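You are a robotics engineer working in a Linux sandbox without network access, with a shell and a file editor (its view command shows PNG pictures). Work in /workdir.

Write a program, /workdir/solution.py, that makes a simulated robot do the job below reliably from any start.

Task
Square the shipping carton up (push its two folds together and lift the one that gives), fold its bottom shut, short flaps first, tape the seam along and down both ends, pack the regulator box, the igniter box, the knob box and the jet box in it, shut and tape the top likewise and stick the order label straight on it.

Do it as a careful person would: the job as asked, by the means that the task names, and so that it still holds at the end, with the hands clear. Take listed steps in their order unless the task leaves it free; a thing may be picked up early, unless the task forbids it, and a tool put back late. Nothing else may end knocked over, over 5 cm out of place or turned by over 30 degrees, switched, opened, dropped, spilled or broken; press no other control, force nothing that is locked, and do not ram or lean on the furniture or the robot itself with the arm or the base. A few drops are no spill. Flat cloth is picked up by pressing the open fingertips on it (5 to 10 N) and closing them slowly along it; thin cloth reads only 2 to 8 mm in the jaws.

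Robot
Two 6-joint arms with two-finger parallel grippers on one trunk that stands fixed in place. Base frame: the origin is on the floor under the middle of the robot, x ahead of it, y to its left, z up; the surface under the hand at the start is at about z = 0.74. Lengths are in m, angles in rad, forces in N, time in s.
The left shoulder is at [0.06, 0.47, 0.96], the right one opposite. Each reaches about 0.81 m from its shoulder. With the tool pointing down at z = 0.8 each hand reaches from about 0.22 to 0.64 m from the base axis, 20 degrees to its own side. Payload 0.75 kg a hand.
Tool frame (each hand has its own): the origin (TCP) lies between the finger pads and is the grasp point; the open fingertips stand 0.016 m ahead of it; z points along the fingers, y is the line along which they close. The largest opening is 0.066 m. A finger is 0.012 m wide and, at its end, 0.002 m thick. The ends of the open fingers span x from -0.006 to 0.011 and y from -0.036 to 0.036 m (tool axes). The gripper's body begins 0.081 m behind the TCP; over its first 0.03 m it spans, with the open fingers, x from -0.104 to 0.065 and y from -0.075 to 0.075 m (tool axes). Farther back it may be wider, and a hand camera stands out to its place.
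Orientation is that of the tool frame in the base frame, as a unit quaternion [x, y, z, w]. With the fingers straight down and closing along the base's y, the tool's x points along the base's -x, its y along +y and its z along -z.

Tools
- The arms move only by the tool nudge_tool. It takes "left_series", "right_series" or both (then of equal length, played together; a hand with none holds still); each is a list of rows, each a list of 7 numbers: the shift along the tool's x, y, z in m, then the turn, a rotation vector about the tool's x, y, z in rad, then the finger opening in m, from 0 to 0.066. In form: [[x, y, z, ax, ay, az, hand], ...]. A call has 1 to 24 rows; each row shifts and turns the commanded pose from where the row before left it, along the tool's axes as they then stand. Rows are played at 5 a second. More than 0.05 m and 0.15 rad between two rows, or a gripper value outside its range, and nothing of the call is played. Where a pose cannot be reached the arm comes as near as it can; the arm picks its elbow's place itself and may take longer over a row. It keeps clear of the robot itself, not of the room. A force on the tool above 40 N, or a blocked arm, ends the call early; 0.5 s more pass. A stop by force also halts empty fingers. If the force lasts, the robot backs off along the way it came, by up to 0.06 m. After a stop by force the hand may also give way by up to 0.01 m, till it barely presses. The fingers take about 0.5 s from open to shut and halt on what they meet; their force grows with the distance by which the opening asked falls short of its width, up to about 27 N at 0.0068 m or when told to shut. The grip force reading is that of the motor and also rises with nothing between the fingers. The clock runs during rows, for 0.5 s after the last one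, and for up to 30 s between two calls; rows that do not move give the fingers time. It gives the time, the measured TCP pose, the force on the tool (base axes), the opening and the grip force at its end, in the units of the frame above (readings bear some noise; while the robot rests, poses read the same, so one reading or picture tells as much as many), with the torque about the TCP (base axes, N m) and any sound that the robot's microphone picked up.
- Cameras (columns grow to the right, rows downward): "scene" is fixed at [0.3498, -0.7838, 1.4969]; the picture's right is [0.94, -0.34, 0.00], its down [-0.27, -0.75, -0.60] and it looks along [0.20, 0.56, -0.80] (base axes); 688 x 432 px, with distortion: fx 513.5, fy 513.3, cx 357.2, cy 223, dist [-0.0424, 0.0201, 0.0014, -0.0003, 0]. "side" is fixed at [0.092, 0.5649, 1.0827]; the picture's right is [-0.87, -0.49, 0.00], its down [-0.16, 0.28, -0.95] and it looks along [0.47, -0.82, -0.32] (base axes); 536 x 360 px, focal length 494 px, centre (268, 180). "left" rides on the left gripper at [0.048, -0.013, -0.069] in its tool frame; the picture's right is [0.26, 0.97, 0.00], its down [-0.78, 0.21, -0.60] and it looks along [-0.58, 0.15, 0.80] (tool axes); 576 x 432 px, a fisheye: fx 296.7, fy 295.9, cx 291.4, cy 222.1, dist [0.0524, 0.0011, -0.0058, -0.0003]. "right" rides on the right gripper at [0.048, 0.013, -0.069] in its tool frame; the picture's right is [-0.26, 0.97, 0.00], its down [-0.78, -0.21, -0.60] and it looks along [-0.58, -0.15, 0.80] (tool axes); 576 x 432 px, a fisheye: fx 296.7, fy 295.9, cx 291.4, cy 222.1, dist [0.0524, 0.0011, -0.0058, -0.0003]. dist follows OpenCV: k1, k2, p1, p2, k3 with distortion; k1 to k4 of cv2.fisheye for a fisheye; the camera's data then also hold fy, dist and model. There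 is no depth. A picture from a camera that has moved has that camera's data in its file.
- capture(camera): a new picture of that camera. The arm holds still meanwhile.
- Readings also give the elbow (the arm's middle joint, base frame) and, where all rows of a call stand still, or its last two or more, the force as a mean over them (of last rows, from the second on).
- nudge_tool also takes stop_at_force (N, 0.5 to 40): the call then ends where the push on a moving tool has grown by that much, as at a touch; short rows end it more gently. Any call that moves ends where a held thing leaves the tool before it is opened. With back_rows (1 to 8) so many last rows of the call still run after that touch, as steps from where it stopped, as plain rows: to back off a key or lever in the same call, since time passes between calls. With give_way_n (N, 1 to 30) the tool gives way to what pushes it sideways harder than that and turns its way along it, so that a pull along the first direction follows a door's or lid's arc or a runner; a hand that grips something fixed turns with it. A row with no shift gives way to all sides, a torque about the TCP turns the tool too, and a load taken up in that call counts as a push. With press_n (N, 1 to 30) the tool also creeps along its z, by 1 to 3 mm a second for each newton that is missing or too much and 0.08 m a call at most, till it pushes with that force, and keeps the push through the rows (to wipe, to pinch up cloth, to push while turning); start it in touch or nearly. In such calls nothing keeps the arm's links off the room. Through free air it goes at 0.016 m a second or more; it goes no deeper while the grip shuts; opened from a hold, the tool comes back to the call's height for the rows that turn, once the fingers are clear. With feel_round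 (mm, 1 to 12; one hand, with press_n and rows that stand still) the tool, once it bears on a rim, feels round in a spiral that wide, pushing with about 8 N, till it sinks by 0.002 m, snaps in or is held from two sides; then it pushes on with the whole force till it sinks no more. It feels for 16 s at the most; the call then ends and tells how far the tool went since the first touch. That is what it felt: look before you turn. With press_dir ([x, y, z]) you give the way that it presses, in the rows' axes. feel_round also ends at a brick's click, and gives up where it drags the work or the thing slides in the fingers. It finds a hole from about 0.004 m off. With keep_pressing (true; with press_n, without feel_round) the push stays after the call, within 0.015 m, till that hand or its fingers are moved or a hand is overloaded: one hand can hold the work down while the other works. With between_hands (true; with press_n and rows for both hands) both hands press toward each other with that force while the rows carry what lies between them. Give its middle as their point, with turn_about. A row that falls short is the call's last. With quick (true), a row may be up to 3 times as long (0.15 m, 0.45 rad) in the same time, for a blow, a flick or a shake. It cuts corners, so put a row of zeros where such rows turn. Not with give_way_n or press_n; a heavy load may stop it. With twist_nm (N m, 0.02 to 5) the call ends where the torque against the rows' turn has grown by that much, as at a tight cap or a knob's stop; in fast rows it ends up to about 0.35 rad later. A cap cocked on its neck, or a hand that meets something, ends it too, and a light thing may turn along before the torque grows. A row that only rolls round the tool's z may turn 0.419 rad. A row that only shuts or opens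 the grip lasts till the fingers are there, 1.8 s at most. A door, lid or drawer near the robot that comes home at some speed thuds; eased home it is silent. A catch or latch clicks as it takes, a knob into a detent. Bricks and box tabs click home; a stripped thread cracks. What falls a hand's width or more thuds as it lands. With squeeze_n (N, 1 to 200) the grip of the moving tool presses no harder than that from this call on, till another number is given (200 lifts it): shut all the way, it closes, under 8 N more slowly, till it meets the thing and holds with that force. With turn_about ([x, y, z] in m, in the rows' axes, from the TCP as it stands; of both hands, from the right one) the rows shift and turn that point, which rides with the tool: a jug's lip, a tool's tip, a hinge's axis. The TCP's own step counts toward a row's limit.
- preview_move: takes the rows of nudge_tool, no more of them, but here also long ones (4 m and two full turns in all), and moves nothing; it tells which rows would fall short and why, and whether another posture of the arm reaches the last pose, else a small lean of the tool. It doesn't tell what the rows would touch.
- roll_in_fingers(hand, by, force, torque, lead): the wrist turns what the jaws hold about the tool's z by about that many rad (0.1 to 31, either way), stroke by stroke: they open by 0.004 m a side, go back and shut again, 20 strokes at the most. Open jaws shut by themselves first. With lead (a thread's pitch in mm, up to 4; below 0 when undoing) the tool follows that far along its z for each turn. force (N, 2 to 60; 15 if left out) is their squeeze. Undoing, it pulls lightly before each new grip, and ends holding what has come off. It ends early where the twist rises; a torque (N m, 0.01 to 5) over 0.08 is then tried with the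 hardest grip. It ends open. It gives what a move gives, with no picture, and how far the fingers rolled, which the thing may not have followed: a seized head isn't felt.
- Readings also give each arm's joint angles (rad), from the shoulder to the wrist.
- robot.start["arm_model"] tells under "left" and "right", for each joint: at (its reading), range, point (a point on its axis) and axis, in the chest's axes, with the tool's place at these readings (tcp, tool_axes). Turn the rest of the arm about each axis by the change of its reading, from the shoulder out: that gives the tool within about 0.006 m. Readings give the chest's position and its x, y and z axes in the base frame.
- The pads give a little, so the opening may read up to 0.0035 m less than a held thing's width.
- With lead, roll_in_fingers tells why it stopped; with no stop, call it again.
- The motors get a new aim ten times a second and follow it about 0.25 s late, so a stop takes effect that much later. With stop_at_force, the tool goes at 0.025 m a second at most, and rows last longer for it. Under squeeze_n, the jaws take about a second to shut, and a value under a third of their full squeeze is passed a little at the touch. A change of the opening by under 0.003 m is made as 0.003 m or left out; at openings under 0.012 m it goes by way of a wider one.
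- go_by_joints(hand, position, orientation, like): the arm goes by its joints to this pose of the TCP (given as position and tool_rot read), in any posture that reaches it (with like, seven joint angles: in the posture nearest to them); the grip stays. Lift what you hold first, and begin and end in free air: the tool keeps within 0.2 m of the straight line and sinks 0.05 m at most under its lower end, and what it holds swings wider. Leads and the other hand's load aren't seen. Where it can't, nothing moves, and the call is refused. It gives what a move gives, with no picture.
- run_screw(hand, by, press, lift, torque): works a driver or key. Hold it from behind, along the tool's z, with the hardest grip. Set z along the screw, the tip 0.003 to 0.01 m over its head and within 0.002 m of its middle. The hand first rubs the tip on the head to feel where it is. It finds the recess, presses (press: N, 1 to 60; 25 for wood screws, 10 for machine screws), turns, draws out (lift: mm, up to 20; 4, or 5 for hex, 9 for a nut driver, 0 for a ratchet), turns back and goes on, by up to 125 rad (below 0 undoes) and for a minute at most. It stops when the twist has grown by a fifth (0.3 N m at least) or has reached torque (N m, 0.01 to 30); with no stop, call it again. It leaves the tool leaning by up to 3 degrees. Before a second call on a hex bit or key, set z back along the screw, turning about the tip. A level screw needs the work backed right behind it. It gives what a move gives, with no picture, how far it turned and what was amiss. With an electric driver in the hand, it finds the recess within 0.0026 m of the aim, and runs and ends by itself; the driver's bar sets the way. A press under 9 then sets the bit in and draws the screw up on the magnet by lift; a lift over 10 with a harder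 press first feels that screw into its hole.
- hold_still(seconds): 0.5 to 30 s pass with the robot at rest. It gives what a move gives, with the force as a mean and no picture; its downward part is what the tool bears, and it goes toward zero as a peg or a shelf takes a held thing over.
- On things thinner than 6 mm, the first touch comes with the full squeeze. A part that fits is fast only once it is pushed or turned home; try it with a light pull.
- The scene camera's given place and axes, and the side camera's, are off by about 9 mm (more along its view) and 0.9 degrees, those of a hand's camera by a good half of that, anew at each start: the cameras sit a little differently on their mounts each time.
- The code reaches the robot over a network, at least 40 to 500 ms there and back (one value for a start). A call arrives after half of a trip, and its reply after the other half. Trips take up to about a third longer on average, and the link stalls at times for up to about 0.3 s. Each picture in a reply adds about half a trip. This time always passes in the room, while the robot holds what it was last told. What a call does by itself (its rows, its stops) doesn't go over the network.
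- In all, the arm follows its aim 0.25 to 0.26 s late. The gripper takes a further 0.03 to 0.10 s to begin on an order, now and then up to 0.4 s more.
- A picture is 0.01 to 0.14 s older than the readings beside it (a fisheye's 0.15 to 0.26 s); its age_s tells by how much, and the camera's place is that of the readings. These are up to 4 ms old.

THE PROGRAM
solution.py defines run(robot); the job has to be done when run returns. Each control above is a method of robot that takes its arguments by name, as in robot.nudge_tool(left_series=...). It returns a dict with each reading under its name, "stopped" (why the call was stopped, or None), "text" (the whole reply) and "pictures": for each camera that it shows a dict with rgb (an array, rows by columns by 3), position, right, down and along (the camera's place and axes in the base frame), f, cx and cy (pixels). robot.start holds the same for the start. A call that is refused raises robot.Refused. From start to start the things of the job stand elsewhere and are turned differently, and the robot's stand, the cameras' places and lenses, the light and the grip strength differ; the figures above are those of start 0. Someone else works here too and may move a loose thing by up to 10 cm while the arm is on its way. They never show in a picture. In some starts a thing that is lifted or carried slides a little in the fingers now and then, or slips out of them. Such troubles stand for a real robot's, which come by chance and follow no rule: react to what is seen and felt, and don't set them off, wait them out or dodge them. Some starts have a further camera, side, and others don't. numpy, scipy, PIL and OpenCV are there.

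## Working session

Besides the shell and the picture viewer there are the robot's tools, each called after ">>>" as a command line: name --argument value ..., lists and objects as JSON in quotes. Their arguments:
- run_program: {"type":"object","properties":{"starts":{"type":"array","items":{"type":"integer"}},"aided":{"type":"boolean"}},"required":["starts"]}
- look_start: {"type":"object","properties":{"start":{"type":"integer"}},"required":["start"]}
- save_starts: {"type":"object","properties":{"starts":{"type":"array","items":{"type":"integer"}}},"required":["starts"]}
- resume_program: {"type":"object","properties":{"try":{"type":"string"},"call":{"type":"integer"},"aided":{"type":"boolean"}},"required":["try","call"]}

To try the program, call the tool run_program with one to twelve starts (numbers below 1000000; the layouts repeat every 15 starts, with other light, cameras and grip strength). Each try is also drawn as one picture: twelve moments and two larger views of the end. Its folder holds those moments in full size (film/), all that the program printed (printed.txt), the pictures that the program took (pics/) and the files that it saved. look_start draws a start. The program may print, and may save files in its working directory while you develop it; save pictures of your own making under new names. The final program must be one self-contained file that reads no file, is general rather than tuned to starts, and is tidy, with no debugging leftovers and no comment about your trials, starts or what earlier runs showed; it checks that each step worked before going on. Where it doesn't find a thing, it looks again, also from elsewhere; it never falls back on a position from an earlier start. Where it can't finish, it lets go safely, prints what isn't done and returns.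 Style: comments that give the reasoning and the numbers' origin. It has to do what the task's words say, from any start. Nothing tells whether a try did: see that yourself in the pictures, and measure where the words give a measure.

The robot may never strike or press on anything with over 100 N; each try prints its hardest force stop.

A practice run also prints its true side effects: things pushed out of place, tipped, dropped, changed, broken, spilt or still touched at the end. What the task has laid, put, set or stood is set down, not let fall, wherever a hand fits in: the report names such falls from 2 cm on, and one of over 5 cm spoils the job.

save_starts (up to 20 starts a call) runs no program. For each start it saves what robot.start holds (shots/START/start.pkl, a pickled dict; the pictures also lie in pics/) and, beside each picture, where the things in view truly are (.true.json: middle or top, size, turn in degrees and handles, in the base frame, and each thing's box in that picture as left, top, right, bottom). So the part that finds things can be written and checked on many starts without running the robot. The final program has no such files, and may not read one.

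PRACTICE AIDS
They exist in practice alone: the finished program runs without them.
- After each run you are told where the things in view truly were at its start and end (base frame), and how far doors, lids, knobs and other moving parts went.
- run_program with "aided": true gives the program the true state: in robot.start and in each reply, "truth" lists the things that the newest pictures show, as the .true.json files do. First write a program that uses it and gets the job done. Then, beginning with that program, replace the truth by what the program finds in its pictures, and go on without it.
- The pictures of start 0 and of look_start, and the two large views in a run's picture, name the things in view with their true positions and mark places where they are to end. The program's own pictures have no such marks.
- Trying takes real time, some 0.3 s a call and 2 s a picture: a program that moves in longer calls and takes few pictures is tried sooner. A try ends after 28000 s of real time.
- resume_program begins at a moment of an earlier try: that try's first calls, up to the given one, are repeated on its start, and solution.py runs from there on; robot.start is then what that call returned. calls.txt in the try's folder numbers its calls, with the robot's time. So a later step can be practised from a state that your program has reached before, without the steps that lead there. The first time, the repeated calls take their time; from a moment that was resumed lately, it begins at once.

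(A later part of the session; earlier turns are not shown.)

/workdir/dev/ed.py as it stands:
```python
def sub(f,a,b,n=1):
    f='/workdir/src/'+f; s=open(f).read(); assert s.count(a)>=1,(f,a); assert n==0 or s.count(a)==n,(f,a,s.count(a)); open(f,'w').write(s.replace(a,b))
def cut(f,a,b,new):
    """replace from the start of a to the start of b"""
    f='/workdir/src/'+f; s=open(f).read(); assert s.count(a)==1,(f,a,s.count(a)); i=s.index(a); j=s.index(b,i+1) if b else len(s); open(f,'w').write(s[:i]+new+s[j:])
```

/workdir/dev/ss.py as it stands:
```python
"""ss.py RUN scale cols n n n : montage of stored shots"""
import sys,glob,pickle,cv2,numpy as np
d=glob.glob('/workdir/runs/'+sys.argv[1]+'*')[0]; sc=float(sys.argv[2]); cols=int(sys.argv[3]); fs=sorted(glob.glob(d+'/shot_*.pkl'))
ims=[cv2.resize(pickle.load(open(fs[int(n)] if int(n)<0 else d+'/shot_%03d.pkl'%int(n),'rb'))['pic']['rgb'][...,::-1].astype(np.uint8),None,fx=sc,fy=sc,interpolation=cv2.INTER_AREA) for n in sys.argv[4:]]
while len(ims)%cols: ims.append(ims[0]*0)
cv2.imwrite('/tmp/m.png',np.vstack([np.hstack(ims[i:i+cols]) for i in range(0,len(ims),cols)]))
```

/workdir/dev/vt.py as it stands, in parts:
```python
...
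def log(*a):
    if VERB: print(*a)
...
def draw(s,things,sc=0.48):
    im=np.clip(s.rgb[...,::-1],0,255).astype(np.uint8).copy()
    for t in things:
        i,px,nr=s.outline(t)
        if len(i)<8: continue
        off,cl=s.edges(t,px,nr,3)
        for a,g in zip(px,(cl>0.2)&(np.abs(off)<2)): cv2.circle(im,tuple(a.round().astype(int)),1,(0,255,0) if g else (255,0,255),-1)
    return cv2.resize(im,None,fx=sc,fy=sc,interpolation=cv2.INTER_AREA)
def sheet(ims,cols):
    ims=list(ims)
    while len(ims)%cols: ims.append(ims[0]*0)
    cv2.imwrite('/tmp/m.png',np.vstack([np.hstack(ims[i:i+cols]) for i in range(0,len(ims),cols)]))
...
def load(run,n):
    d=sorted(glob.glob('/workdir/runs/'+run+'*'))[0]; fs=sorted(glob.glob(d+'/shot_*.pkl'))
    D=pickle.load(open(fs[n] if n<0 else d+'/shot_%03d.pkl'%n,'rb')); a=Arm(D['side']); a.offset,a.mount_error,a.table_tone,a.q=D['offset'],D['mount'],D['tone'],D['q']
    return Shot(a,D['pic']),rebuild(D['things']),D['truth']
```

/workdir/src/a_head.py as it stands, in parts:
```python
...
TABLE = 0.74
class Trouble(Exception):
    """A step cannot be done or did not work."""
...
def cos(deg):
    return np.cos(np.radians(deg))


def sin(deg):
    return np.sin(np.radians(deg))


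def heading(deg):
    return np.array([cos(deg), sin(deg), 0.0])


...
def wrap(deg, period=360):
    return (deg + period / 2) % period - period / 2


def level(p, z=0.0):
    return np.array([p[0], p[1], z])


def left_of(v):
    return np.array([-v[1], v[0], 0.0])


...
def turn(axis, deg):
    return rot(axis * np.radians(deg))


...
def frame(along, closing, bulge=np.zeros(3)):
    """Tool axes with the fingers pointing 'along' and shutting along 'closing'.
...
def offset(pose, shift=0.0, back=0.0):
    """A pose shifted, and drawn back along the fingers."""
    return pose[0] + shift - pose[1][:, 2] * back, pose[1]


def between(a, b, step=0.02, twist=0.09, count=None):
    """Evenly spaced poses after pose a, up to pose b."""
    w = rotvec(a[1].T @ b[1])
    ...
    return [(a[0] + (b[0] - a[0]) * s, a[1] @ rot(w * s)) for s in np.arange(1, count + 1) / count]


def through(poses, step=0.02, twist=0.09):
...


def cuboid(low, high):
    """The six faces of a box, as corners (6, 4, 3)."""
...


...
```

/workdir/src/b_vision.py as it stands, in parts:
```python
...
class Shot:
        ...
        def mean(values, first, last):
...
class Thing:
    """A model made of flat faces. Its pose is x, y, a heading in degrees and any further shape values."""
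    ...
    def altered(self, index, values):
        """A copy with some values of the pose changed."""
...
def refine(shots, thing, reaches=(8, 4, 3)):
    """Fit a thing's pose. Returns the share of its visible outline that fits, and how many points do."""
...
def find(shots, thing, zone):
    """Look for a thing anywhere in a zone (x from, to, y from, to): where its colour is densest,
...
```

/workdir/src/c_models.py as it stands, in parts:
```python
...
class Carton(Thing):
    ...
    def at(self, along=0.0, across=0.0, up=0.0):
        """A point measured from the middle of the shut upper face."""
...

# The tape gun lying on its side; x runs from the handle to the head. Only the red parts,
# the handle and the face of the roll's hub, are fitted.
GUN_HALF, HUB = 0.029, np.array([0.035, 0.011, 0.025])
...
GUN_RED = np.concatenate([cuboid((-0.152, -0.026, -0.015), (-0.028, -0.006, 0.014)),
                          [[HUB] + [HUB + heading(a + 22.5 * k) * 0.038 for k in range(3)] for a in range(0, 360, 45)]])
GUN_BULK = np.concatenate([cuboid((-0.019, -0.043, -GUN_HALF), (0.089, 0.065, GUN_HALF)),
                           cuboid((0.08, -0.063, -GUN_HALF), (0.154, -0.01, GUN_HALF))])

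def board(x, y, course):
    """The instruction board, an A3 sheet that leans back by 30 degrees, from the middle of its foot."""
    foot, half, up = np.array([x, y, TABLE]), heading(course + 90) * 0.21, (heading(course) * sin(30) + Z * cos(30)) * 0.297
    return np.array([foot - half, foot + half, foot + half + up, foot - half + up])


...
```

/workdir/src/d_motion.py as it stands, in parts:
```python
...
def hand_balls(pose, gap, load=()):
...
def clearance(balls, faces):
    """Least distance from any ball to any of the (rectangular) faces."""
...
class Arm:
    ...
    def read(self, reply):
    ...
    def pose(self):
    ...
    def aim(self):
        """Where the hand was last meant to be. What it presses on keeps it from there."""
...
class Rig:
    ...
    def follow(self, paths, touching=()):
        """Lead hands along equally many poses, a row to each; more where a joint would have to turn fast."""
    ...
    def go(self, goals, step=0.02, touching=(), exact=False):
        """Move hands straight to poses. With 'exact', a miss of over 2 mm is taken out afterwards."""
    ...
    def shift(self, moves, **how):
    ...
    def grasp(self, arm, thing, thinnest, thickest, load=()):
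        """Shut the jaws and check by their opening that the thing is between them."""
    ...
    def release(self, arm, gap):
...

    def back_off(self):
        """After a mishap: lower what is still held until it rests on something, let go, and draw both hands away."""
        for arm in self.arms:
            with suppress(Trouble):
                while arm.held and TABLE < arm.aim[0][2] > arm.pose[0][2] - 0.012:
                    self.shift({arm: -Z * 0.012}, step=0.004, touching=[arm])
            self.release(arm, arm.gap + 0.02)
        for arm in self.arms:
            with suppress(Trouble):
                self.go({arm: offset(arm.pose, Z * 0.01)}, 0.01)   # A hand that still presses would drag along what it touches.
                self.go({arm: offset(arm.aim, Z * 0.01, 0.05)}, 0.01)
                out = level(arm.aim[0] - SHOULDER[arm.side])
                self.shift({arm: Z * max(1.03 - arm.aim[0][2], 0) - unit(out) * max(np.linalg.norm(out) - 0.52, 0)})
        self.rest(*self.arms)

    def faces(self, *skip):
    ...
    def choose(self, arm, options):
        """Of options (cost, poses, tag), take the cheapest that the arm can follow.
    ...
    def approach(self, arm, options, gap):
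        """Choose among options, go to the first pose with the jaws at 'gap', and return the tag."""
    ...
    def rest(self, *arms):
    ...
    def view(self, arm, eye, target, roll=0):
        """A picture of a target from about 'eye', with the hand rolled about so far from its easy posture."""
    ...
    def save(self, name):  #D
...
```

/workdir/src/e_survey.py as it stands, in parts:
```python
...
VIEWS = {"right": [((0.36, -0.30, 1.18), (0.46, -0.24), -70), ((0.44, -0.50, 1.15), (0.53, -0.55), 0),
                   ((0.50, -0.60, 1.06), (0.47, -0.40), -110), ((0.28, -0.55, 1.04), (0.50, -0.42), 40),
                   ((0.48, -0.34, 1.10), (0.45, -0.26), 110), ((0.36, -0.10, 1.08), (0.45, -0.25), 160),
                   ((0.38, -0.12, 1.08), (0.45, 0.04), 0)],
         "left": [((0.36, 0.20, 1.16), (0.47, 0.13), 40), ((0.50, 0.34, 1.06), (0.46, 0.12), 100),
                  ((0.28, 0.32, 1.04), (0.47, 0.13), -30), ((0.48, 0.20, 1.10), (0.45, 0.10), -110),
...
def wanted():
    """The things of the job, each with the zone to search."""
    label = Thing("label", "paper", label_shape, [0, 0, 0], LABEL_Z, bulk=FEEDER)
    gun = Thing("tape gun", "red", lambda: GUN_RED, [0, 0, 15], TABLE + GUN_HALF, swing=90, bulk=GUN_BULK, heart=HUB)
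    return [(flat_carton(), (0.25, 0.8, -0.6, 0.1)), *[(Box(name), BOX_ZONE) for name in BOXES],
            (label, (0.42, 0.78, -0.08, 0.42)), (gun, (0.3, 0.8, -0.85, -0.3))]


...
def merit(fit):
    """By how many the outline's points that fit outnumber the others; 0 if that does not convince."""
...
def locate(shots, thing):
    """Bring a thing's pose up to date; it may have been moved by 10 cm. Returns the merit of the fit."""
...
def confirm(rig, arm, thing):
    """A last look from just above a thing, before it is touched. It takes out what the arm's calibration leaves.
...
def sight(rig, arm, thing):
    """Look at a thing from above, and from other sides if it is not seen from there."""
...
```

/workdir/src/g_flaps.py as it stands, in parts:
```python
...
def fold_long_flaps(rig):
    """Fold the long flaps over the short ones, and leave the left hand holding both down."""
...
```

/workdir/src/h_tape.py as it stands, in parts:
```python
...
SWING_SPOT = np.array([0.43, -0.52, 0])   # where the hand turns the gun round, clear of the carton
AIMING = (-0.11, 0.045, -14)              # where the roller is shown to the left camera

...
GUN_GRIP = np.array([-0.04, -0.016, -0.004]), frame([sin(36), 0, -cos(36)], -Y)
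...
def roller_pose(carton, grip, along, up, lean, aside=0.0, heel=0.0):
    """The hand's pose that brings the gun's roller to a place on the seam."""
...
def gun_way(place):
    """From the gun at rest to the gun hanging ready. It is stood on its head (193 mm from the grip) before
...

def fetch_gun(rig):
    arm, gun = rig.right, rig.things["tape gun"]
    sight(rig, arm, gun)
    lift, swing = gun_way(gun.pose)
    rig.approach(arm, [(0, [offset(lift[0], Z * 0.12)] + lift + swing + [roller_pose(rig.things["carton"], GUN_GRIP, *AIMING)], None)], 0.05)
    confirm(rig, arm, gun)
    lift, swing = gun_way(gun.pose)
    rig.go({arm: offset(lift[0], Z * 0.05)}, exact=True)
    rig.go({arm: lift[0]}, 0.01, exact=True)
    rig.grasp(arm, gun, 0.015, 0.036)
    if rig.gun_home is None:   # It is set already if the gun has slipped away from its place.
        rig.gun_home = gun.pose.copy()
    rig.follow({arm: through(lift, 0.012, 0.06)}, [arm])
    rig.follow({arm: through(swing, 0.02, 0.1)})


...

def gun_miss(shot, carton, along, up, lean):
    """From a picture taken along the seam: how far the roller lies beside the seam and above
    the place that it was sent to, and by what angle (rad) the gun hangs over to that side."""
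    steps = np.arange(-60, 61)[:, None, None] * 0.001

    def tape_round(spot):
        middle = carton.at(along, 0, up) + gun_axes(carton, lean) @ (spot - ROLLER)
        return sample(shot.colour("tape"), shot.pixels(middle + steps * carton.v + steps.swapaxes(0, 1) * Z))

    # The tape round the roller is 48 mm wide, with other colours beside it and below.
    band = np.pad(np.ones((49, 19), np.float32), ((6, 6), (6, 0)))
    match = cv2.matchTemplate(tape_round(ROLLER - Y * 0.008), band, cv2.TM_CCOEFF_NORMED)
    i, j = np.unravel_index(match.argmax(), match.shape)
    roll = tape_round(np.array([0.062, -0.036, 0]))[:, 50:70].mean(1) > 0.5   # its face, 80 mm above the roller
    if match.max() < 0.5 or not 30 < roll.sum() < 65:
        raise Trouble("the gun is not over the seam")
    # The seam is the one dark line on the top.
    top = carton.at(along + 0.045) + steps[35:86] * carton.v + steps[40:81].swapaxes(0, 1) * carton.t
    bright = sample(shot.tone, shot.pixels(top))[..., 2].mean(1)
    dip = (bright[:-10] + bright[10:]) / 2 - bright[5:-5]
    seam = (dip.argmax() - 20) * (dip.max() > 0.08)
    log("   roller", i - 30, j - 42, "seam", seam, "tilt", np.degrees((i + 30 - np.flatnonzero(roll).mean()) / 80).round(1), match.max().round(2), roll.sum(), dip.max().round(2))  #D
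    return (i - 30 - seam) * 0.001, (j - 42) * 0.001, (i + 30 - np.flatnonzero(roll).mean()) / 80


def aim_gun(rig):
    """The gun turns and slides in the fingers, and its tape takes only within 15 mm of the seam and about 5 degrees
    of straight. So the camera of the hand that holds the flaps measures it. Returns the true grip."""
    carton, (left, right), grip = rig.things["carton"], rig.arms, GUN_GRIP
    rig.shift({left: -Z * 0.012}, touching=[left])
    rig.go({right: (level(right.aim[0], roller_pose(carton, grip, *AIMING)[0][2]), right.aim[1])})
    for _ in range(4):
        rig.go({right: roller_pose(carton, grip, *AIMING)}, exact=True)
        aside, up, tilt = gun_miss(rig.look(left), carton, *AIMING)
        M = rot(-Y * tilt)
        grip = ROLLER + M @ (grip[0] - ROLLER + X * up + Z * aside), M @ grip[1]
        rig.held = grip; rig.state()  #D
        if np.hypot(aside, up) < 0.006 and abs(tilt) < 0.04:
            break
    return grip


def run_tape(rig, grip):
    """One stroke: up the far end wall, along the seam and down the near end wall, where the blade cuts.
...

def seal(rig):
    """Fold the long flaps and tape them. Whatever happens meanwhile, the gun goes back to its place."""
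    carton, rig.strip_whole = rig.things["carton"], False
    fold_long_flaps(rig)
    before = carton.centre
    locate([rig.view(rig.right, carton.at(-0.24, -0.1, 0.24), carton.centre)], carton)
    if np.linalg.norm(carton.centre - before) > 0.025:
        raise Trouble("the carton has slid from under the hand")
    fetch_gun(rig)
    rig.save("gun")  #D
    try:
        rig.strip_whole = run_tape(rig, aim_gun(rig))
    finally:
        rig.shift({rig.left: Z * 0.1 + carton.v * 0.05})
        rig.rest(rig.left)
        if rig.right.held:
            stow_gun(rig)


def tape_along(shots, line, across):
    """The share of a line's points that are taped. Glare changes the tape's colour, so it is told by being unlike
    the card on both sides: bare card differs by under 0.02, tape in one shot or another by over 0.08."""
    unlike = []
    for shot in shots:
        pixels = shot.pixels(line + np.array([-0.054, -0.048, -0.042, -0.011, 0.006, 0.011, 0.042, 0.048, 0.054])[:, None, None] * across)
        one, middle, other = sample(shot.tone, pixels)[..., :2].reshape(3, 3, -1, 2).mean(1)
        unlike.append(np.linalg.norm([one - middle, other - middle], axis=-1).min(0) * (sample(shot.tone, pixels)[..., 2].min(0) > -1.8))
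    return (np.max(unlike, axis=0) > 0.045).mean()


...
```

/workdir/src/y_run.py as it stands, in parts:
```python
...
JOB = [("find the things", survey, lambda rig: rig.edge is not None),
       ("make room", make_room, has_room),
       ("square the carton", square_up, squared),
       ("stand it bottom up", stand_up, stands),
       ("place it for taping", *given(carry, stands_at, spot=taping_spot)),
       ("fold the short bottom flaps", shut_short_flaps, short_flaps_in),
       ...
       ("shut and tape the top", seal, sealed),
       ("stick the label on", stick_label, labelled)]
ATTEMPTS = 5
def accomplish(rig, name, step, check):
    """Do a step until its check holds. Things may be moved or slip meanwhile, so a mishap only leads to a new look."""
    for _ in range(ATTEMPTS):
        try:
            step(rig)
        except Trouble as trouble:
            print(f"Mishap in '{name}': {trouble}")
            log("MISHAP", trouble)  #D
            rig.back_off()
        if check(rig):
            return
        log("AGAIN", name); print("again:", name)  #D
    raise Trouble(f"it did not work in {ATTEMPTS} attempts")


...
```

View /tmp/m.png

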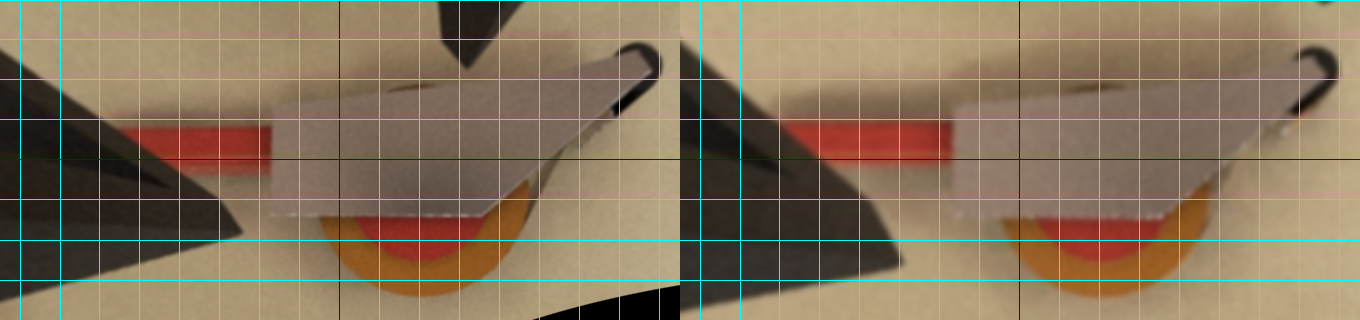

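```bash
cd /workdir; grep -n "GUN_RED\|GUN_BULK\|HUB\|GUN_HALF\|gun_home\|back_off" src/*.py dev/*.py | grep -v "^src/c_models" | cut -c1-140; python3 - <<'E'
exec(open('/workdir/dev/ed.py').read())
cut('c_models.py','# The tape gun lying on its side','def board(','''ROLLER = np.array([0.1415, -0.0505, 0])   # the gun's pressing roller, 12 mm in radius


class Gun(Thing):
    """The tape gun, lying hub up (side 1) or hub down (-1); x runs from the handle to the head. Only its red parts
    are fitted: the handle and the hub's face, of which the steel frame leaves only a crescent to be seen from below."""

    def __init__(self, side=1, swing=90):
        self.side, hub = side, np.array([0.035, 0.011, 0.025])
        if side > 0:
            handle, heart = cuboid((-0.152, -0.026, -0.015), (-0.028, -0.006, 0.014)), hub
            face = [[hub] + [hub + heading(a + 22.5 * k) * 0.038 for k in range(3)] for a in range(0, 360, 45)]
        else:
            handle, heart = cuboid((-0.152, -0.026, -0.023), (-0.04, -0.006, 0.006)), np.array([-0.096, 0.016, 0])
            face = [[hub + Y * 0.015] + [hub + heading(a + 22 * k) * 0.038 for k in range(3)] for a in (24, 68, 112)]
        red = np.concatenate([handle, face]) * [1, side, 1]
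        bulk = np.concatenate([cuboid((-0.019, -0.043, -0.029), (0.089, 0.065, 0.029)),
                               cuboid((0.08, -0.063, -0.029), (0.154, -0.01, 0.029))]) * [1, side, 1]
        super().__init__("tape gun", "red", lambda: red, [0, 0, 15], TABLE + 0.029, swing=swing, bulk=bulk, heart=heart)


''')
sub('e_survey.py','''    gun = Thing("tape gun", "red", lambda: GUN_RED, [0, 0, 15], TABLE + GUN_HALF, swing=90, bulk=GUN_BULK, heart=HUB)
''','')
sub('e_survey.py','(gun, (0.3, 0.8, -0.85, -0.3))','(Gun(), (0.3, 0.8, -0.85, -0.3))')
sub('d_motion.py','''    def back_off(self):
        """After a mishap: lower what is still held until it rests on something, let go, and draw both hands away."""
        for arm in self.arms:
''','''    def back_off(self, *arms):
        """After a mishap: lower what is still held until it rests on something, let go, and draw the hands away."""
        for arm in arms:
''')
sub('d_motion.py','''            self.release(arm, arm.gap + 0.02)
        for arm in self.arms:''','''            self.release(arm, arm.gap + 0.02)
        for arm in arms:''')
sub('d_motion.py','''0.52, 0)})
        self.rest(*self.arms)''','''0.52, 0)})
        self.rest(*arms)''')
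sub('y_run.py','rig.back_off()','rig.back_off(*rig.arms)',2)
sub('y_run.py','''labelled)]''','''labelled),
       ("put the tape gun back", return_gun, gun_at_home)]''')
sub('h_tape.py','''AIMING = (''','''GUN_SPOT = np.array([0.5, -0.56, 10])     # place and heading at which a fallen gun is laid down anew
AIMING = (''')
cut('h_tape.py','def fetch_gun','def gun_miss','''def find_gun(rig):
    """Look at the gun. If it has slipped from the hand, it may lie anywhere on the right of the table, either side up."""
    arm, gun = rig.right, rig.things["tape gun"]
    shots = [rig.view(arm, gun.centre + [-0.07, 0, 0.3], gun.centre)]
    if locate(shots, gun) and refine(shots, gun)[0] > 0.8:
        return gun
    for count, (eye, target, roll) in enumerate(VIEWS["right"][:5]):
        shots.append(rig.view(arm, np.array(eye), level(target, TABLE), roll))
        if count:
            guesses = [Gun(side, swing=180) for side in (1, -1)]
            merits = [merit(find(shots, guess, (0.2, 0.8, -0.9, -0.15))) for guess in guesses]
            log("   gun search", np.round(merits), [g.pose for g in guesses], rig.now.get("red tape gun"))  #D
            if max(merits):
                gun = rig.things["tape gun"] = guesses[np.argmax(merits)]
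                sight(rig, arm, gun)
                return gun
    raise Trouble("the tape gun is not to be seen")


def laying_ways(rig, gun):
    """Ways to bring a fallen gun to GUN_SPOT, as options for choose(). Held by the end of its handle, 0.27 from the head,
    it swings in the jaws until it hangs. Lowered with its head dragging, it lies down on either side, as the hand leads it."""
    def grip(pose, side):
        return level(pose, TABLE + 0.022) + turn(Z, pose[2]) @ [-0.12, -0.016 * side, 0]

    ahead, out, start, end = gun.axes[:, 0], heading(GUN_SPOT[2]), grip(gun.pose, gun.side), grip(GUN_SPOT, 1)
    others, least = rig.faces(gun)[1:], wrap(GUN_SPOT[2] + 90 * (1 - gun.side) - gun.pose[2])
    # Outward and upward from the grip's last place, and the hand's lean, which first swings the head outward.
    down = (0.1, 0.28, -15), (0.22, 0.28, 30), (0.15, 0.255, 30), (0.07, 0.228, 25), (0.01, 0.19, 20), (-0.01, 0.137, 15), (0, 0, 0)
    for lean, run, jaw, swing in product((0, 15, -15, 30, -30), (0.1, 0.2, 0), (1, -1), (least, least - np.copysign(360, least))):
        def axes(lean, swing=0, jaw=jaw):
            return turn(Z, swing) @ frame(ahead * sin(lean) - Z * cos(lean), left_of(ahead) * jaw)

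        top, over = start + ahead * run + Z * 0.28, end + out * 0.1 + Z * 0.28
        poses = [(start + Z * 0.1, axes(lean)), (start, axes(lean)), (start + Z * 0.14, axes(lean))]
        poses += [(top + (over - top) * s, axes(lean * (1 - s), swing * s)) for s in np.linspace(0, 1, 7)]
        poses += [(end + out * along + Z * up, axes(slant * gun.side, swing)) for along, up, slant in down]
        if clearance(np.vstack([hand_balls(pose, 0.045) for pose in poses[:3]]), others) > 0.005:
            yield abs(lean) / 60 + abs(run - 0.1) + abs(swing) / 360, poses, poses


def lay_gun(rig, gun):
    arm = rig.right
    poses = rig.approach(arm, laying_ways(rig, gun), 0.045)
    rig.go({arm: offset(poses[1], Z * 0.04)}, exact=True)
    rig.go({arm: poses[1]}, 0.01, exact=True)
    rig.grasp(arm, gun, 0.015, 0.036)
    for leg in (poses[1:4], poses[3:12], poses[11:]):
        rig.follow({arm: through(leg, 0.01, 0.08)}, [arm])
        log("   lay", rig.now.get("red tape gun"))  #D
    rig.release(arm, 0.045)
    rig.things["tape gun"] = Gun().altered(slice(3), GUN_SPOT)
    rig.shift({arm: Z * 0.1})


def fetch_gun(rig):
    """Take the gun and let it hang ready over SWING_SPOT. That needs it hub up, pointing away and clear of the carton."""
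    arm = rig.right
    for _ in range(3):
        gun = find_gun(rig)
        if gun.side > 0 and (np.abs([*gun.pose[:2] - (0.55, -0.6), wrap(gun.pose[2] - 15)]) < (0.11, 0.15, 30)).all():
            break
        lay_gun(rig, gun)
    else:
        raise Trouble("the tape gun cannot be laid ready")
    lift, swing = gun_way(gun.pose)
    rig.approach(arm, [(0, [offset(lift[0], Z * 0.12)] + lift + swing + [roller_pose(rig.things["carton"], GUN_GRIP, *AIMING)], None)], 0.05)
    confirm(rig, arm, gun)
    lift, swing = gun_way(gun.pose)
    rig.go({arm: offset(lift[0], Z * 0.05)}, exact=True)
    rig.go({arm: lift[0]}, 0.01, exact=True)
    rig.grasp(arm, gun, 0.015, 0.036)
    if rig.gun_home is None:
        rig.gun_home = gun.pose.copy()
    rig.follow({arm: through(lift, 0.012, 0.06)}, [arm])
    rig.follow({arm: through(swing, 0.02, 0.1)})


def stow_gun(rig):
    """Lay the gun back where it was first taken from."""
    arm = rig.right
    lift, swing = gun_way(rig.gun_home)
    rig.go({arm: (level(swing[-1][0], arm.aim[0][2]), swing[-1][1])}, 0.03)
    rig.follow({arm: through([arm.aim] + swing[::-1], 0.02, 0.1)})
    rig.follow({arm: through(lift[::-1], 0.012, 0.06)}, [arm])
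    rig.release(arm, 0.05)
    rig.things["tape gun"].pose = rig.gun_home.copy()
    rig.go({arm: offset(arm.aim, Z * 0.08, 0.05)})


def gun_at_home(rig):
    gun = find_gun(rig)
    miss = gun.pose - rig.gun_home
    log("gun home", miss)  #D
    return gun.side > 0 and np.linalg.norm(miss[:2]) < 0.035 and abs(wrap(miss[2])) < 20


def return_gun(rig):
    if not gun_at_home(rig):
        fetch_gun(rig)
        stow_gun(rig)


''')
sub('h_tape.py','''    rig.shift({left: -Z * 0.012}, touching=[left])
    rig.go({right: (level''','''    rig.go({right: (level''')
cut('h_tape.py','def seal(rig)','def tape_along','''def ready_gun(rig):
    """Fetch and aim the gun. If it slips from the hand, the left one goes on holding the flaps while it is taken up again."""
    for _ in range(2):
        try:
            fetch_gun(rig)
            rig.save("gun")  #D
            return aim_gun(rig)
        except Trouble as trouble:
            if rig.right.held:
                raise
            print(f"Mishap with the tape gun: {trouble}")
            log("MISHAP gun", trouble)  #D
            rig.back_off(rig.right)
    raise Trouble("the tape gun is not in the hand")


def seal(rig):
    """Fold the long flaps and tape them. Whatever happens meanwhile, the gun goes back to its place."""
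    carton, (left, right), rig.strip_whole = rig.things["carton"], rig.arms, False
    fold_long_flaps(rig)
    before = carton.centre
    locate([rig.view(right, carton.at(-0.24, -0.1, 0.24), carton.centre)], carton)
    if np.linalg.norm(carton.centre - before) > 0.025:
        raise Trouble("the carton has slid from under the hand")
    rig.shift({left: -Z * 0.012}, touching=[left])
    try:
        rig.strip_whole = run_tape(rig, ready_gun(rig))
    finally:
        rig.shift({left: Z * 0.1 + carton.v * 0.05})
        rig.rest(left)
        if right.held:
            rig.shift({right: Z * 0.12 - carton.v * 0.05})
            stow_gun(rig)


''')
E
cat > /tmp/b.py <<'E'
exec(open('/workdir/dev/vt.py').read())
import time
S=[load('104',n)[0] for n in (-3,-2,-1)]
for sh in (S[:2],S):
  for side in (1,-1):
    g=Gun(side,180); t=time.time(); print(side, find(sh,g,(0.2,0.8,-0.9,-0.15)), g.pose, round(time.time()-t,1))
for run,ns in (('103_start15',(53,54,55,56)),('103_start15',(46,)),('103_start15',(47,))):
  S=[load(run,n)[0] for n in ns]; print(load(run,ns[-1])[2].get('red tape gun'))
  for side in (1,-1):
    g=Gun(side,180); t=time.time(); print(side, find(S,g,(0.2,0.8,-0.9,-0.15)), g.pose, round(time.time()-t,1))
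E
python3 /tmp/b.py
```

```text
src/d_motion.py:152:        self.gun_home, self.strip_whole = None, False
src/d_motion.py:246:    def back_off(self):
src/e_survey.py:19:    gun = Thing("tape gun", "red", lambda: GUN_RED, [0, 0, 15], TABLE + GUN_HALF, swing=90, bulk=GUN_BULK, heart=HUB)
src/h_tape.py:46:    if rig.gun_home is None:   # It is set already if the gun has slipped away from its place.
src/h_tape.py:47:        rig.gun_home = gun.pose.copy()
src/h_tape.py:54:    lift, swing = gun_way(rig.gun_home)
src/h_tape.py:60:    rig.things["tape gun"].pose, rig.gun_home = rig.gun_home, None
src/y_run.py:34:            rig.back_off()
src/y_run.py:53:                rig.back_off()
dev/drop1.py:9:    rig.back_off()
1 (np.float64(0.2205128205128205), np.int64(43)) [  0.423  -0.51  -27.613] 2.2
-1 (np.float64(0.768), np.int64(96)) [   0.489   -0.497 -129.491] 0.6
1 (np.float64(0.2645161290322581), np.int64(82)) [  0.425  -0.503 -38.715] 3.4
-1 (np.float64(0.7536231884057971), np.int64(156)) [   0.49    -0.496 -129.222] 0.9
None
1 (np.float64(0.9136212624584718), np.int64(275)) [  0.602  -0.425 121.951] 1.3
-1 (np.float64(0.43805309734513276), np.int64(99)) [  0.634  -0.406 121.637] 3.7
None
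1 (np.float64(0.9166666666666666), np.int64(88)) [ 0.615 -0.691 27.585] 0.4
-1 (np.float64(0.4266666666666667), np.int64(32)) [ 0.607 -0.684 45.994] 0.9
{'name': 'red tape gun', 'centre': [0.621, -0.69, 0.769], 'size': [0.307, 0.125, 0.058], 'yaw': 28.0, 'tilt': 0, 'foot_top_z': [0.74, 0.798], 'handles': [[0.547, -0.749, 0.769]]}
1 (np.float64(0.8461538461538461), np.int64(88)) [  0.676  -0.652 182.8  ] 0.4
-1 (np.float64(0.375), np.int64(18)) [ 0.705 -0.676 28.992] 1.0
```

```bash
cd /workdir; cat > dev/drop1.py <<'E'
def droptest(rig):
    arm, carton = rig.right, rig.things["carton"]
    rng = np.random.default_rng(SEED)
    for k in range(COUNT):
        fetch_gun(rig)
        stage = rng.choice(3)
        if stage == 0:    # somewhere in the swing
            lift, swing = gun_way(rig.gun_home); n = rng.integers(0, 14)
            rig.follow({arm: through(swing[:n:-1], 0.02, 0.1)})
        elif stage == 1:
            rig.shift({arm: Z * rng.uniform(0, 0.15)})
        else:
            top = roller_pose(carton, GUN_GRIP, *AIMING)
            rig.go({arm: (level(arm.aim[0], top[0][2]), arm.aim[1])})
            rig.go({arm: between(arm.aim, top, count=10)[rng.integers(0, 5)]})
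        log("DROP", k, stage, arm.pose[0])
        rig.release(arm, 0.04)
        rig.back_off(arm)
    return_gun(rig)
SEED, COUNT = 1, 6
JOB[6] = ("drop", droptest, gun_at_home); ATTEMPTS = 2
E
dev/cfg "('103',5)" 6 dev/all.py dev/drop1.py; cat > /tmp/b.py <<'E'
exec(open('/workdir/dev/vt.py').read())
S=[load('104',n)[0] for n in (-3,-2,-1)]
g=Gun(-1,180); find(S,g,(0.2,0.8,-0.9,-0.15))
sheet([draw(s,[g],1)[40:300,100:460] for s in S],3)
E
python3 /tmp/b.py
```

```text
(no output)
```

View /tmp/m.png

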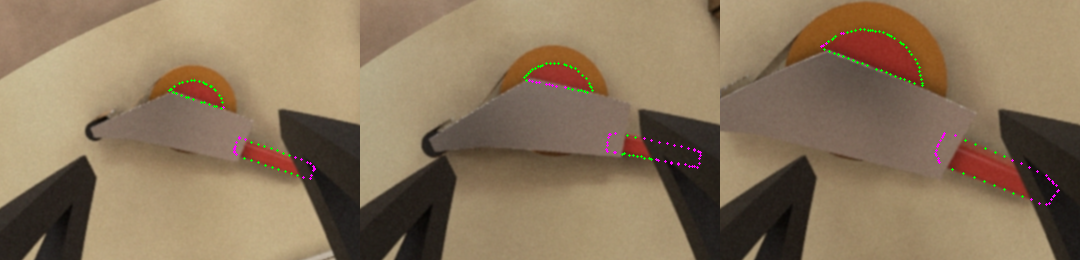

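>>> resume_program --try "103_start15" --call 240 --aided true

```text
start 15: the program ran to its end; ended at 953 s after 165 calls; force stops 0; side effects: none; picture: runs/105_start15/film.png
truly, at the start (base frame, m): shipping carton middle [0.57, -0.259, 0.742], turned -93.0 degrees; regulator box middle [0.443, 0.027, 0.759], turned 161.0 degrees; shipping carton inside top [0.526, -0.256, 0.828], turned -93.0 degrees; igniter box middle [0.352, 0.095, 0.755], turned -6.0 degrees; knob box middle [0.566, -0.071, 0.759], turned -98.0 degrees; jet box middle [0.452, 0.194, 0.753], turned 140.0 degrees; order label middle [0.542, 0.068, 0.815], turned -92.0 degrees; shipping carton front bottom flap middle [0.476, -0.254, 0.742], turned to 0.0 degrees (shut 90.0, open 0.0); shipping carton left bottom flap middle [0.482, -0.219, 0.749], turned to 0.0 degrees (shut 90.0, open 0.0); shipping carton back bottom flap middle [0.467, -0.423, 0.752], turned to 0.0 degrees (shut 90.0, open 0.0); shipping carton right bottom flap middle [0.469, -0.459, 0.745], turned to -0.0 degrees (shut 90.0, open 0.0); shipping carton left wall middle [0.572, -0.224, 0.749], turned to 2.0 degrees (shut 90.0, open 0.0); shipping carton back wall middle [0.561, -0.428, 0.752], turned to 178.0 degrees (shut 90.0, open 0.0); shipping carton right wall middle [0.559, -0.464, 0.745], turned to 2.0 degrees (shut 90.0, open 0.0); shipping carton left top flap middle [0.662, -0.229, 0.749], turned to 0.0 degrees (shut 90.0, open 0.0); shipping carton front top flap middle [0.664, -0.264, 0.742], turned to 0.0 degrees (shut 90.0, open 0.0)
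truly, at the end (base frame, m): shipping carton middle [0.356, -0.162, 0.876], turned -38.0 degrees; regulator box middle [0.536, 0.197, 0.759], turned 150.0 degrees; shipping carton inside top [0.409, -0.094, 0.921], turned -38.0 degrees; igniter box middle [0.356, 0.18, 0.755], turned -180.0 degrees; knob box middle [0.628, 0.187, 0.759], turned -150.0 degrees; jet box middle [0.452, 0.194, 0.753], turned 140.0 degrees; order label middle [0.542, 0.068, 0.815], turned -92.0 degrees; shipping carton front bottom flap middle [0.355, -0.163, 0.97], turned to -1.4 degrees (shut 90.0, open 0.0); red tape gun middle [0.482, -0.638, 0.789], turned 124.0 degrees
truly, parts that move: shipping carton front bottom flap turns from 90 (shut) to 0 (open) degrees: 0 at the start, -1.4 to 0 on the way, -1.4 at the end; shipping carton left bottom flap turns from 90 (shut) to 0 (open) degrees: 0 at the start, 0 to 84.9 on the way, 84.9 at the end; shipping carton back bottom flap turns from 90 (shut) to 0 (open) degrees: 0 at the start, -0.5 to 0 on the way, -0.5 at the end; shipping carton right bottom flap turns from 90 (shut) to 0 (open) degrees: -0 at the start, -0 to 90.3 on the way, 90.3 at the end; shipping carton left wall turns from 90 (shut) to 0 (open) degrees: 2 at the start, 2 to 87.7 on the way, 87.7 at the end; shipping carton back wall turns from 90 (shut) to 0 (open) degrees: 178 at the start, 92.3 to 178 on the way, 92.3 at the end; shipping carton right wall turns from 90 (shut) to 0 (open) degrees: 2 at the start, 2 to 87.7 on the way, 87.7 at the end; shipping carton left top flap turns from 90 (shut) to 0 (open) degrees: 0 at the start, 0 to 0 on the way, -0 at the end
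Mishap in 'drop': stopped in row 22 (right hand): the held thing left the tool; the commanded pose is now the measured one
again: drop
Mishap in 'drop': the tape gun is not to be seen
Gave up: the tape gun is not to be seen. Not done: drop; turn the carton over; place it for packing; open its top wide; pack the regulator box; pack the igniter box; pack the knob box; pack the jet box; place it for taping again; fold the short top flaps; shut and tape the top; stick the label on; put the tape gun back
```

```bash
cd /workdir; dev/lg "DROP|MISHAP|gun search|lay |locate tape|heard|jaws|stopped.*miss|miss.*stopped" 330 | sed "s/'name': 'red tape gun', //;s/'size': [^]]*\], //;s/'foot_top_z.*//" | cut -c1-190; python3 dev/ss.py 105_start15 0.6 4 -4 -3 -2 -1
```

```text
 locate tape gun [0.93 87] [0.614 -0.691 27.752] moved [-1.109 -1.598 -0.25]
 locate tape gun [0.93 130] [0.616 -0.691 27.645] moved [1.912 0.769 -0.116]
jaws [('r', 21.8)]
DROP 0 1 [0.427 -0.523 1.127]
 heard: thud
jaws [('r', 39.9)]
jaws [('r', 59.8)]
 locate tape gun [0.21 16] [0.616 -0.691 27.645] moved [0 0 0]
 gun search [120 0] [array([0.53 , -0.505, 137.588]), array([0.542, -0.47 , 138.074])] {'centre': [0.539, -0.507, 0.769], 'yaw': 138.0, 'tilt': 0, 
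 locate tape gun [0.95 100] [0.531 -0.506 137.883] moved [0.497 -0.074 0.295]
jaws [('r', 21.6)]
 lay {'centre': [0.527, -0.494, 0.919], 'yaw': 121.0, 'tilt': 85, 
639 r [0.58 -0.562 1.041] miss [-21 -4 -1] [-2 7 0] F [-4 1 -3] g 0.0 stopped in row 22 (right hand): the held thing left the tool; the commanded pose is now th
MISHAP stopped in row 22 (right hand): the held thing left the tool; the commanded pose is now the measured one
jaws [('l', 63.6)]
jaws [('r', 19.9)]
 locate tape gun [0.33 27] [0.531 -0.506 137.883] moved [0 0 0]
 gun search [0 151] [array([0.478, -0.343, 120.871]), array([0.54 , -0.4 , -29.921])] {'centre': [0.546, -0.402, 0.767], 'yaw': -31.0, 'tilt': 176, 
 locate tape gun [0.92 65] [0.541 -0.4 -30.177] moved [1.314 -0.62 -0.255]
 locate tape gun [0.99 76] [0.541 -0.401 -30.541] moved [0.332 -0.462 -0.364]
jaws [('r', 21.8)]
 lay {'centre': [0.572, -0.419, 0.918], 'yaw': -29.0, 'tilt': 113, 
 lay {'centre': [0.643, -0.534, 0.905], 'yaw': 13.0, 'tilt': 72, 
 lay {'centre': [0.523, -0.556, 0.773], 'yaw': 10.0, 'tilt': 6, 
jaws [('r', 44.7)]
 locate tape gun [0.94 93] [0.514 -0.558 10.101] moved [13.965 2.233 0.101]
 locate tape gun [0.93 133] [0.517 -0.556 9.978] moved [2.498 1.309 -0.129]
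jaws [('r', 21.8)]
DROP 0 1 [0.427 -0.523 1.13]
 heard: thud
jaws [('r', 39.9)]
jaws [('r', 59.8)]
 locate tape gun [0.22 9] [0.517 -0.556 9.978] moved [0 0 0]
 gun search [0 19] [array([0.511, -0.697, 69.884]), array([0.573, -0.806, -50.292])] {'centre': [0.482, -0.638, 0.789], 'yaw': 124.0, 'tilt': 90, 
 locate tape gun [0.29 17] [0.573 -0.806 -50.292] moved [0 0 0]
 locate tape gun [0.28 17] [0.573 -0.806 -50.292] moved [0 0 0]
 locate tape gun [0.22 29] [0.573 -0.806 -50.292] moved [0 0 0]
 locate tape gun [0.25 16] [0.573 -0.806 -50.292] moved [0 0 0]
 locate tape gun [0.16 32] [0.573 -0.806 -50.292] moved [0 0 0]
 locate tape gun [0.32 23] [0.573 -0.806 -50.292] moved [0 0 0]
 locate tape gun [0.18 49] [0.573 -0.806 -50.292] moved [0 0 0]
MISHAP the tape gun is not to be seen
jaws [('l', 63.6)]
jaws [('r', 65.7)]
 locate tape gun [0.47 18] [0.573 -0.806 -50.292] moved [0 0 0]
 gun search [0 0] [array([0.485, -0.659, -102.078]), array([0.492, -0.623, 119.356])] {'centre': [0.482, -0.638, 0.789], 'yaw': 124.0, 'tilt': 90, 
 gun search [0 0] [array([0.485, -0.659, -102.078]), array([0.492, -0.623, 119.356])] {'centre': [0.482, -0.638, 0.789], 'yaw': 124.0, 'tilt': 90, 
 gun search [0 0] [array([0.491, -0.66 , -57.6]), array([0.561, -0.809, -64.835])] {'centre': [0.482, -0.638, 0.789], 'yaw': 124.0, 'tilt': 90, 
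 gun search [0 0] [array([0.491, -0.66 , -57.6]), array([0.561, -0.809, -64.835])] {'centre': [0.482, -0.638, 0.789], 'yaw': 124.0, 'tilt': 90, 
jaws [('l', 63.6)]
jaws [('r', 65.7)]
```

View /tmp/m.png

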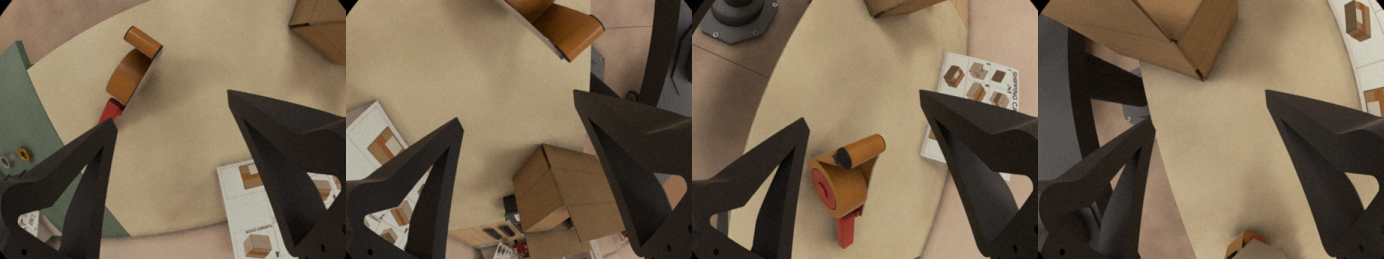

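```bash
cd /workdir; python3 - <<'E'
exec(open('/workdir/dev/ed.py').read())
cut('c_models.py','class Gun(Thing)','def board(','''# How the gun can lie: its roll about its length, how steeply it then rises toward the head, and the height of its middle.
GUN_RESTS = {0: (0, 0.029), 180: (3.7, 0.027), -90: (22, 0.05), 90: (7, 0.045)}


class Gun(Thing):
    """The tape gun; x runs from the handle to the head and z along the roll's hub. Only its red parts are fitted:
    the handle and the hub's upper face, of which the steel frame leaves only a crescent if the gun lies hub down."""

    def __init__(self, roll=0, swing=90):
        (rise, height), hub = GUN_RESTS[roll], np.array([0.035, 0.011, 0.025 * cos(roll)])
        self.roll, self.lie = roll, turn(Y, -rise) @ turn(X, roll)
        red = list(cuboid((-0.152, -0.026, -0.015), (-0.048 if roll == 180 else -0.028, -0.006, 0.014)))
        for first in {0: range(0, 360, 45), 180: (22, 67, 112)}.get(roll, ()):
            red.append([hub + Y * 0.015] + [hub + heading(first + 22.5 * k) * 0.038 for k in range(3)])
        red = np.array(red) @ self.lie.T
        bulk = np.concatenate([cuboid((-0.019, -0.043, -0.029), (0.089, 0.065, 0.029)),
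                               cuboid((0.08, -0.063, -0.029), (0.154, -0.01, 0.029))]) @ self.lie.T
        super().__init__("tape gun", "red", lambda: red, [0, 0, 15], TABLE + height, swing=swing, bulk=bulk,
                         heart=red[:6].mean((0, 1)) if roll else hub)

    def handle(self, x):
        """Where the fingers take the handle from above, with their tips clear of the table."""
        return level(self.centre + self.axes @ self.lie @ [x, -0.016, 0], TABLE + 0.022)


''')
cut('h_tape.py','def find_gun','def fetch_gun','''def find_gun(rig):
    """Look at the gun. If it has slipped from the hand, it may lie anywhere on the right of the table, any way up."""
    arm, shots = rig.right, []

    def lies_so(gun):
        shots.append(rig.view(arm, gun.handle(-0.04) + [-0.07, 0, 0.3], gun.handle(-0.04)))
        return locate(shots[-1:], gun) and refine(shots[-1:], gun)[0] > 0.75

    if lies_so(rig.things["tape gun"]):
        return rig.things["tape gun"]
    for eye, target, roll in VIEWS["right"][:5]:
        shots.append(rig.view(arm, np.array(eye), level(target, TABLE), roll))
        guesses = [Gun(roll, swing=180) for roll in GUN_RESTS]
        merits = [merit(find(shots, guess, (0.2, 0.8, -0.85, -0.15))) for guess in guesses]
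        log("   gun search", np.round(merits), guesses[np.argmax(merits)].pose, rig.now.get("red tape gun"))  #D
        if max(merits) and lies_so(guesses[np.argmax(merits)]):
            rig.things["tape gun"] = guesses[np.argmax(merits)]
            return rig.things["tape gun"]
    raise Trouble("the tape gun is not to be seen")


def tipping_ways(gun):
    """Ways to tip a gun that stands on edge onto its side, best hub up. Beyond 25 degrees it goes by itself."""
    ahead, start = gun.axes[:, 0], gun.handle(-0.09)
    for lean, sense, jaw in product((0, 15, -15, 30, -30), (1, -1), (1, -1)):
        R, edge = frame(ahead * sin(lean) - Z * cos(lean), left_of(ahead) * jaw), level(start, TABLE) - left_of(ahead) * sense * 0.018
        poses = [(edge + M @ (start - edge), M @ R) for M in (turn(ahead, sense * tip) for tip in (0, 15, 30, 45))]
        yield abs(lean) / 60 + 0.3 * (sense * gun.roll > 0), poses


def laying_ways(gun):
    """Ways to bring a gun that lies on either side to GUN_SPOT. Held by the end of its handle, 0.27 from the head, it swings
    in the jaws until it hangs. Lowered with its head dragging, it lies down to whichever side the hand leads it."""
    ahead, out, start, end = gun.axes[:, 0], heading(GUN_SPOT[2]), gun.handle(-0.12), Gun().altered(..., GUN_SPOT).handle(-0.12)
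    least = wrap(GUN_SPOT[2] + gun.roll - gun.pose[2])
    # Outward and upward from the grip's last place, and the hand's lean, which first swings the head outward.
    down = (0.1, 0.28, -15), (0.2, 0.28, 30), (0.14, 0.255, 30), (0.06, 0.228, 25), (0, 0.19, 20), (-0.015, 0.137, 15), (0, 0, 0)
    for lean, run, jaw, swing in product((0, 15, -15, 30, -30), (0.1, 0.2, 0), (1, -1), (least, least - np.copysign(360, least))):
        def axes(lean, swing=0, jaw=jaw):
            return turn(Z, swing) @ frame(ahead * sin(lean) - Z * cos(lean), left_of(ahead) * jaw)

        top, over = start + ahead * run + Z * 0.28, end + out * 0.1 + Z * 0.28
        poses = [(start, axes(lean)), (start + Z * 0.14, axes(lean))]
        poses += [(top + (over - top) * s, axes(lean * (1 - s), swing * s)) for s in np.linspace(0, 1, 7)]
        poses += [(end + out * along + Z * up, axes(slant * cos(gun.roll), swing)) for along, up, slant in down]
        yield abs(lean) / 60 + abs(run - 0.1) + abs(swing) / 360, poses


def lay_gun(rig, gun):
    """Bring a fallen gun a step nearer to lying hub up at GUN_SPOT."""
    arm, others, on_edge = rig.right, rig.faces(gun)[1:], abs(gun.roll) == 90
    options = [(cost, [offset(poses[0], Z * 0.12)] + poses, poses) for cost, poses in (tipping_ways if on_edge else laying_ways)(gun)
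               if clearance(np.vstack([hand_balls(pose, 0.05) for pose in poses]), others) > 0.005]
    poses = rig.approach(arm, options, 0.05)
    rig.go({arm: offset(poses[0], Z * 0.05)}, exact=True)
    rig.go({arm: poses[0]}, 0.01, exact=True)
    rig.grasp(arm, gun, 0.015, 0.036)
    rig.follow({arm: through(poses, 0.01, 0.08)}, [arm])
    rig.release(arm, 0.05)
    rig.go({arm: offset(arm.aim, Z * 0.02, 0.1)})
    log("   lay", rig.now.get("red tape gun"))  #D
    if not on_edge:
        rig.things["tape gun"] = Gun().altered(..., GUN_SPOT)


''')
sub('h_tape.py','''    for _ in range(3):
        gun = find_gun(rig)
        if gun.side > 0 and (''','''    for _ in range(4):
        gun = find_gun(rig)
        if gun.roll == 0 and (''')
sub('h_tape.py','return gun.side > 0 and','return gun.roll == 0 and')
E
cat > /tmp/b.py <<'E'
exec(open('/workdir/dev/vt.py').read())
import time
for run,ns in (('104',(-3,-2)),('104',(-1,)),('105',(-5,-4)),('105',(-4,-3,-2)),('105',(-7,-6,-5,-4,-3,-2,-1)),('103_start15',(53,54)),('103_start15',(46,))):
  S=[load(run,n)[0] for n in ns]; g=load(run,ns[-1])[2].get('red tape gun'); print(g and (g['centre'],g['yaw'],g['tilt']))
  for side in GUN_RESTS:
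    g=Gun(side,180); t=time.time(); f=find(S,g,(0.2,0.8,-0.85,-0.15)); print('  ',side, np.round(f,2), round(merit(f)), g.pose, round(time.time()-t,1))
E
python3 /tmp/b.py
```

```text
([0.495, -0.494, 0.767], -130.0, 176)
   0 [ 0.22 43.  ] 0 [  0.423  -0.51  -27.613] 2.4
   180 [  0.82 102.  ] 79 [   0.489   -0.496 -129.762] 0.6
   -90 [ 0.54 25.  ] 0 [   0.509   -0.494 -128.772] 0.8
   90 [ 0.2 18. ] 0 [   0.361   -0.583 -131.234] 0.8
([0.495, -0.494, 0.767], -130.0, 176)
   0 [ 0.33 37.  ] 0 [  0.426  -0.503 -38.632] 1.2
   180 [ 0.75 64.  ] 43 [   0.489   -0.497 -128.939] 0.3
   -90 [ 0.59 17.  ] 0 [   0.5     -0.486 -134.772] 0.4
   90 [ 0.57 13.  ] 0 [   0.518   -0.483 -129.5  ] 0.4
([0.482, -0.638, 0.789], 124.0, 90)
   0 [ 0.18 11.  ] 0 [ 0.521 -0.711 72.15 ] 1.6
   180 [ 0.78 14.  ] 0 [  0.573  -0.808 -50.097] 0.9
   -90 [ 0.86 18.  ] 0 [  0.471  -0.638 124.357] 0.2
   90 [ 0.79 15.  ] 0 [  0.476  -0.654 126.779] 0.6
([0.482, -0.638, 0.789], 124.0, 90)
   0 [ 0.18 18.  ] 0 [ 0.527 -0.716 90.361] 2.9
   180 [ 0.31 20.  ] 0 [  0.557  -0.813 -65.68 ] 2.5
   -90 [ 0.71 41.  ] 24 [  0.473  -0.642 126.058] 0.7
   90 [ 0.35 22.  ] 0 [  0.501  -0.623 112.663] 1.1
([0.482, -0.638, 0.789], 124.0, 90)
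   0 [ 0.15 51.  ] 0 [  0.494  -0.66  -52.867] 6.5
   180 [ 0.18 51.  ] 0 [  0.481  -0.63  124.753] 5.4
   -90 [  0.72 109.  ] 66 [  0.474  -0.64  125.119] 0.7
   90 [ 0.4 65. ] 0 [  0.482  -0.634 121.265] 2.2
None
   0 [  0.9 120. ] 106 [  0.602  -0.426 122.137] 1.4
   180 [ 0.42 53.  ] 0 [  0.63   -0.408 124.727] 1.8
   -90 [ 0.78 57.  ] 41 [  0.592  -0.437 140.225] 0.2
   90 [ 0.72 53.  ] 32 [  0.71   -0.568 -62.708] 0.2
None
   0 [ 0.92 88.  ] 80 [ 0.615 -0.691 27.585] 0.4
   180 [ 0.37 26.  ] 0 [ 0.609 -0.683 47.102] 0.9
   -90 [ 0.37 13.  ] 0 [   0.626   -0.727 -110.783] 0.4
   90 [0.36 9.  ] 0 [ 0.727 -0.58  56.916] 0.4
```

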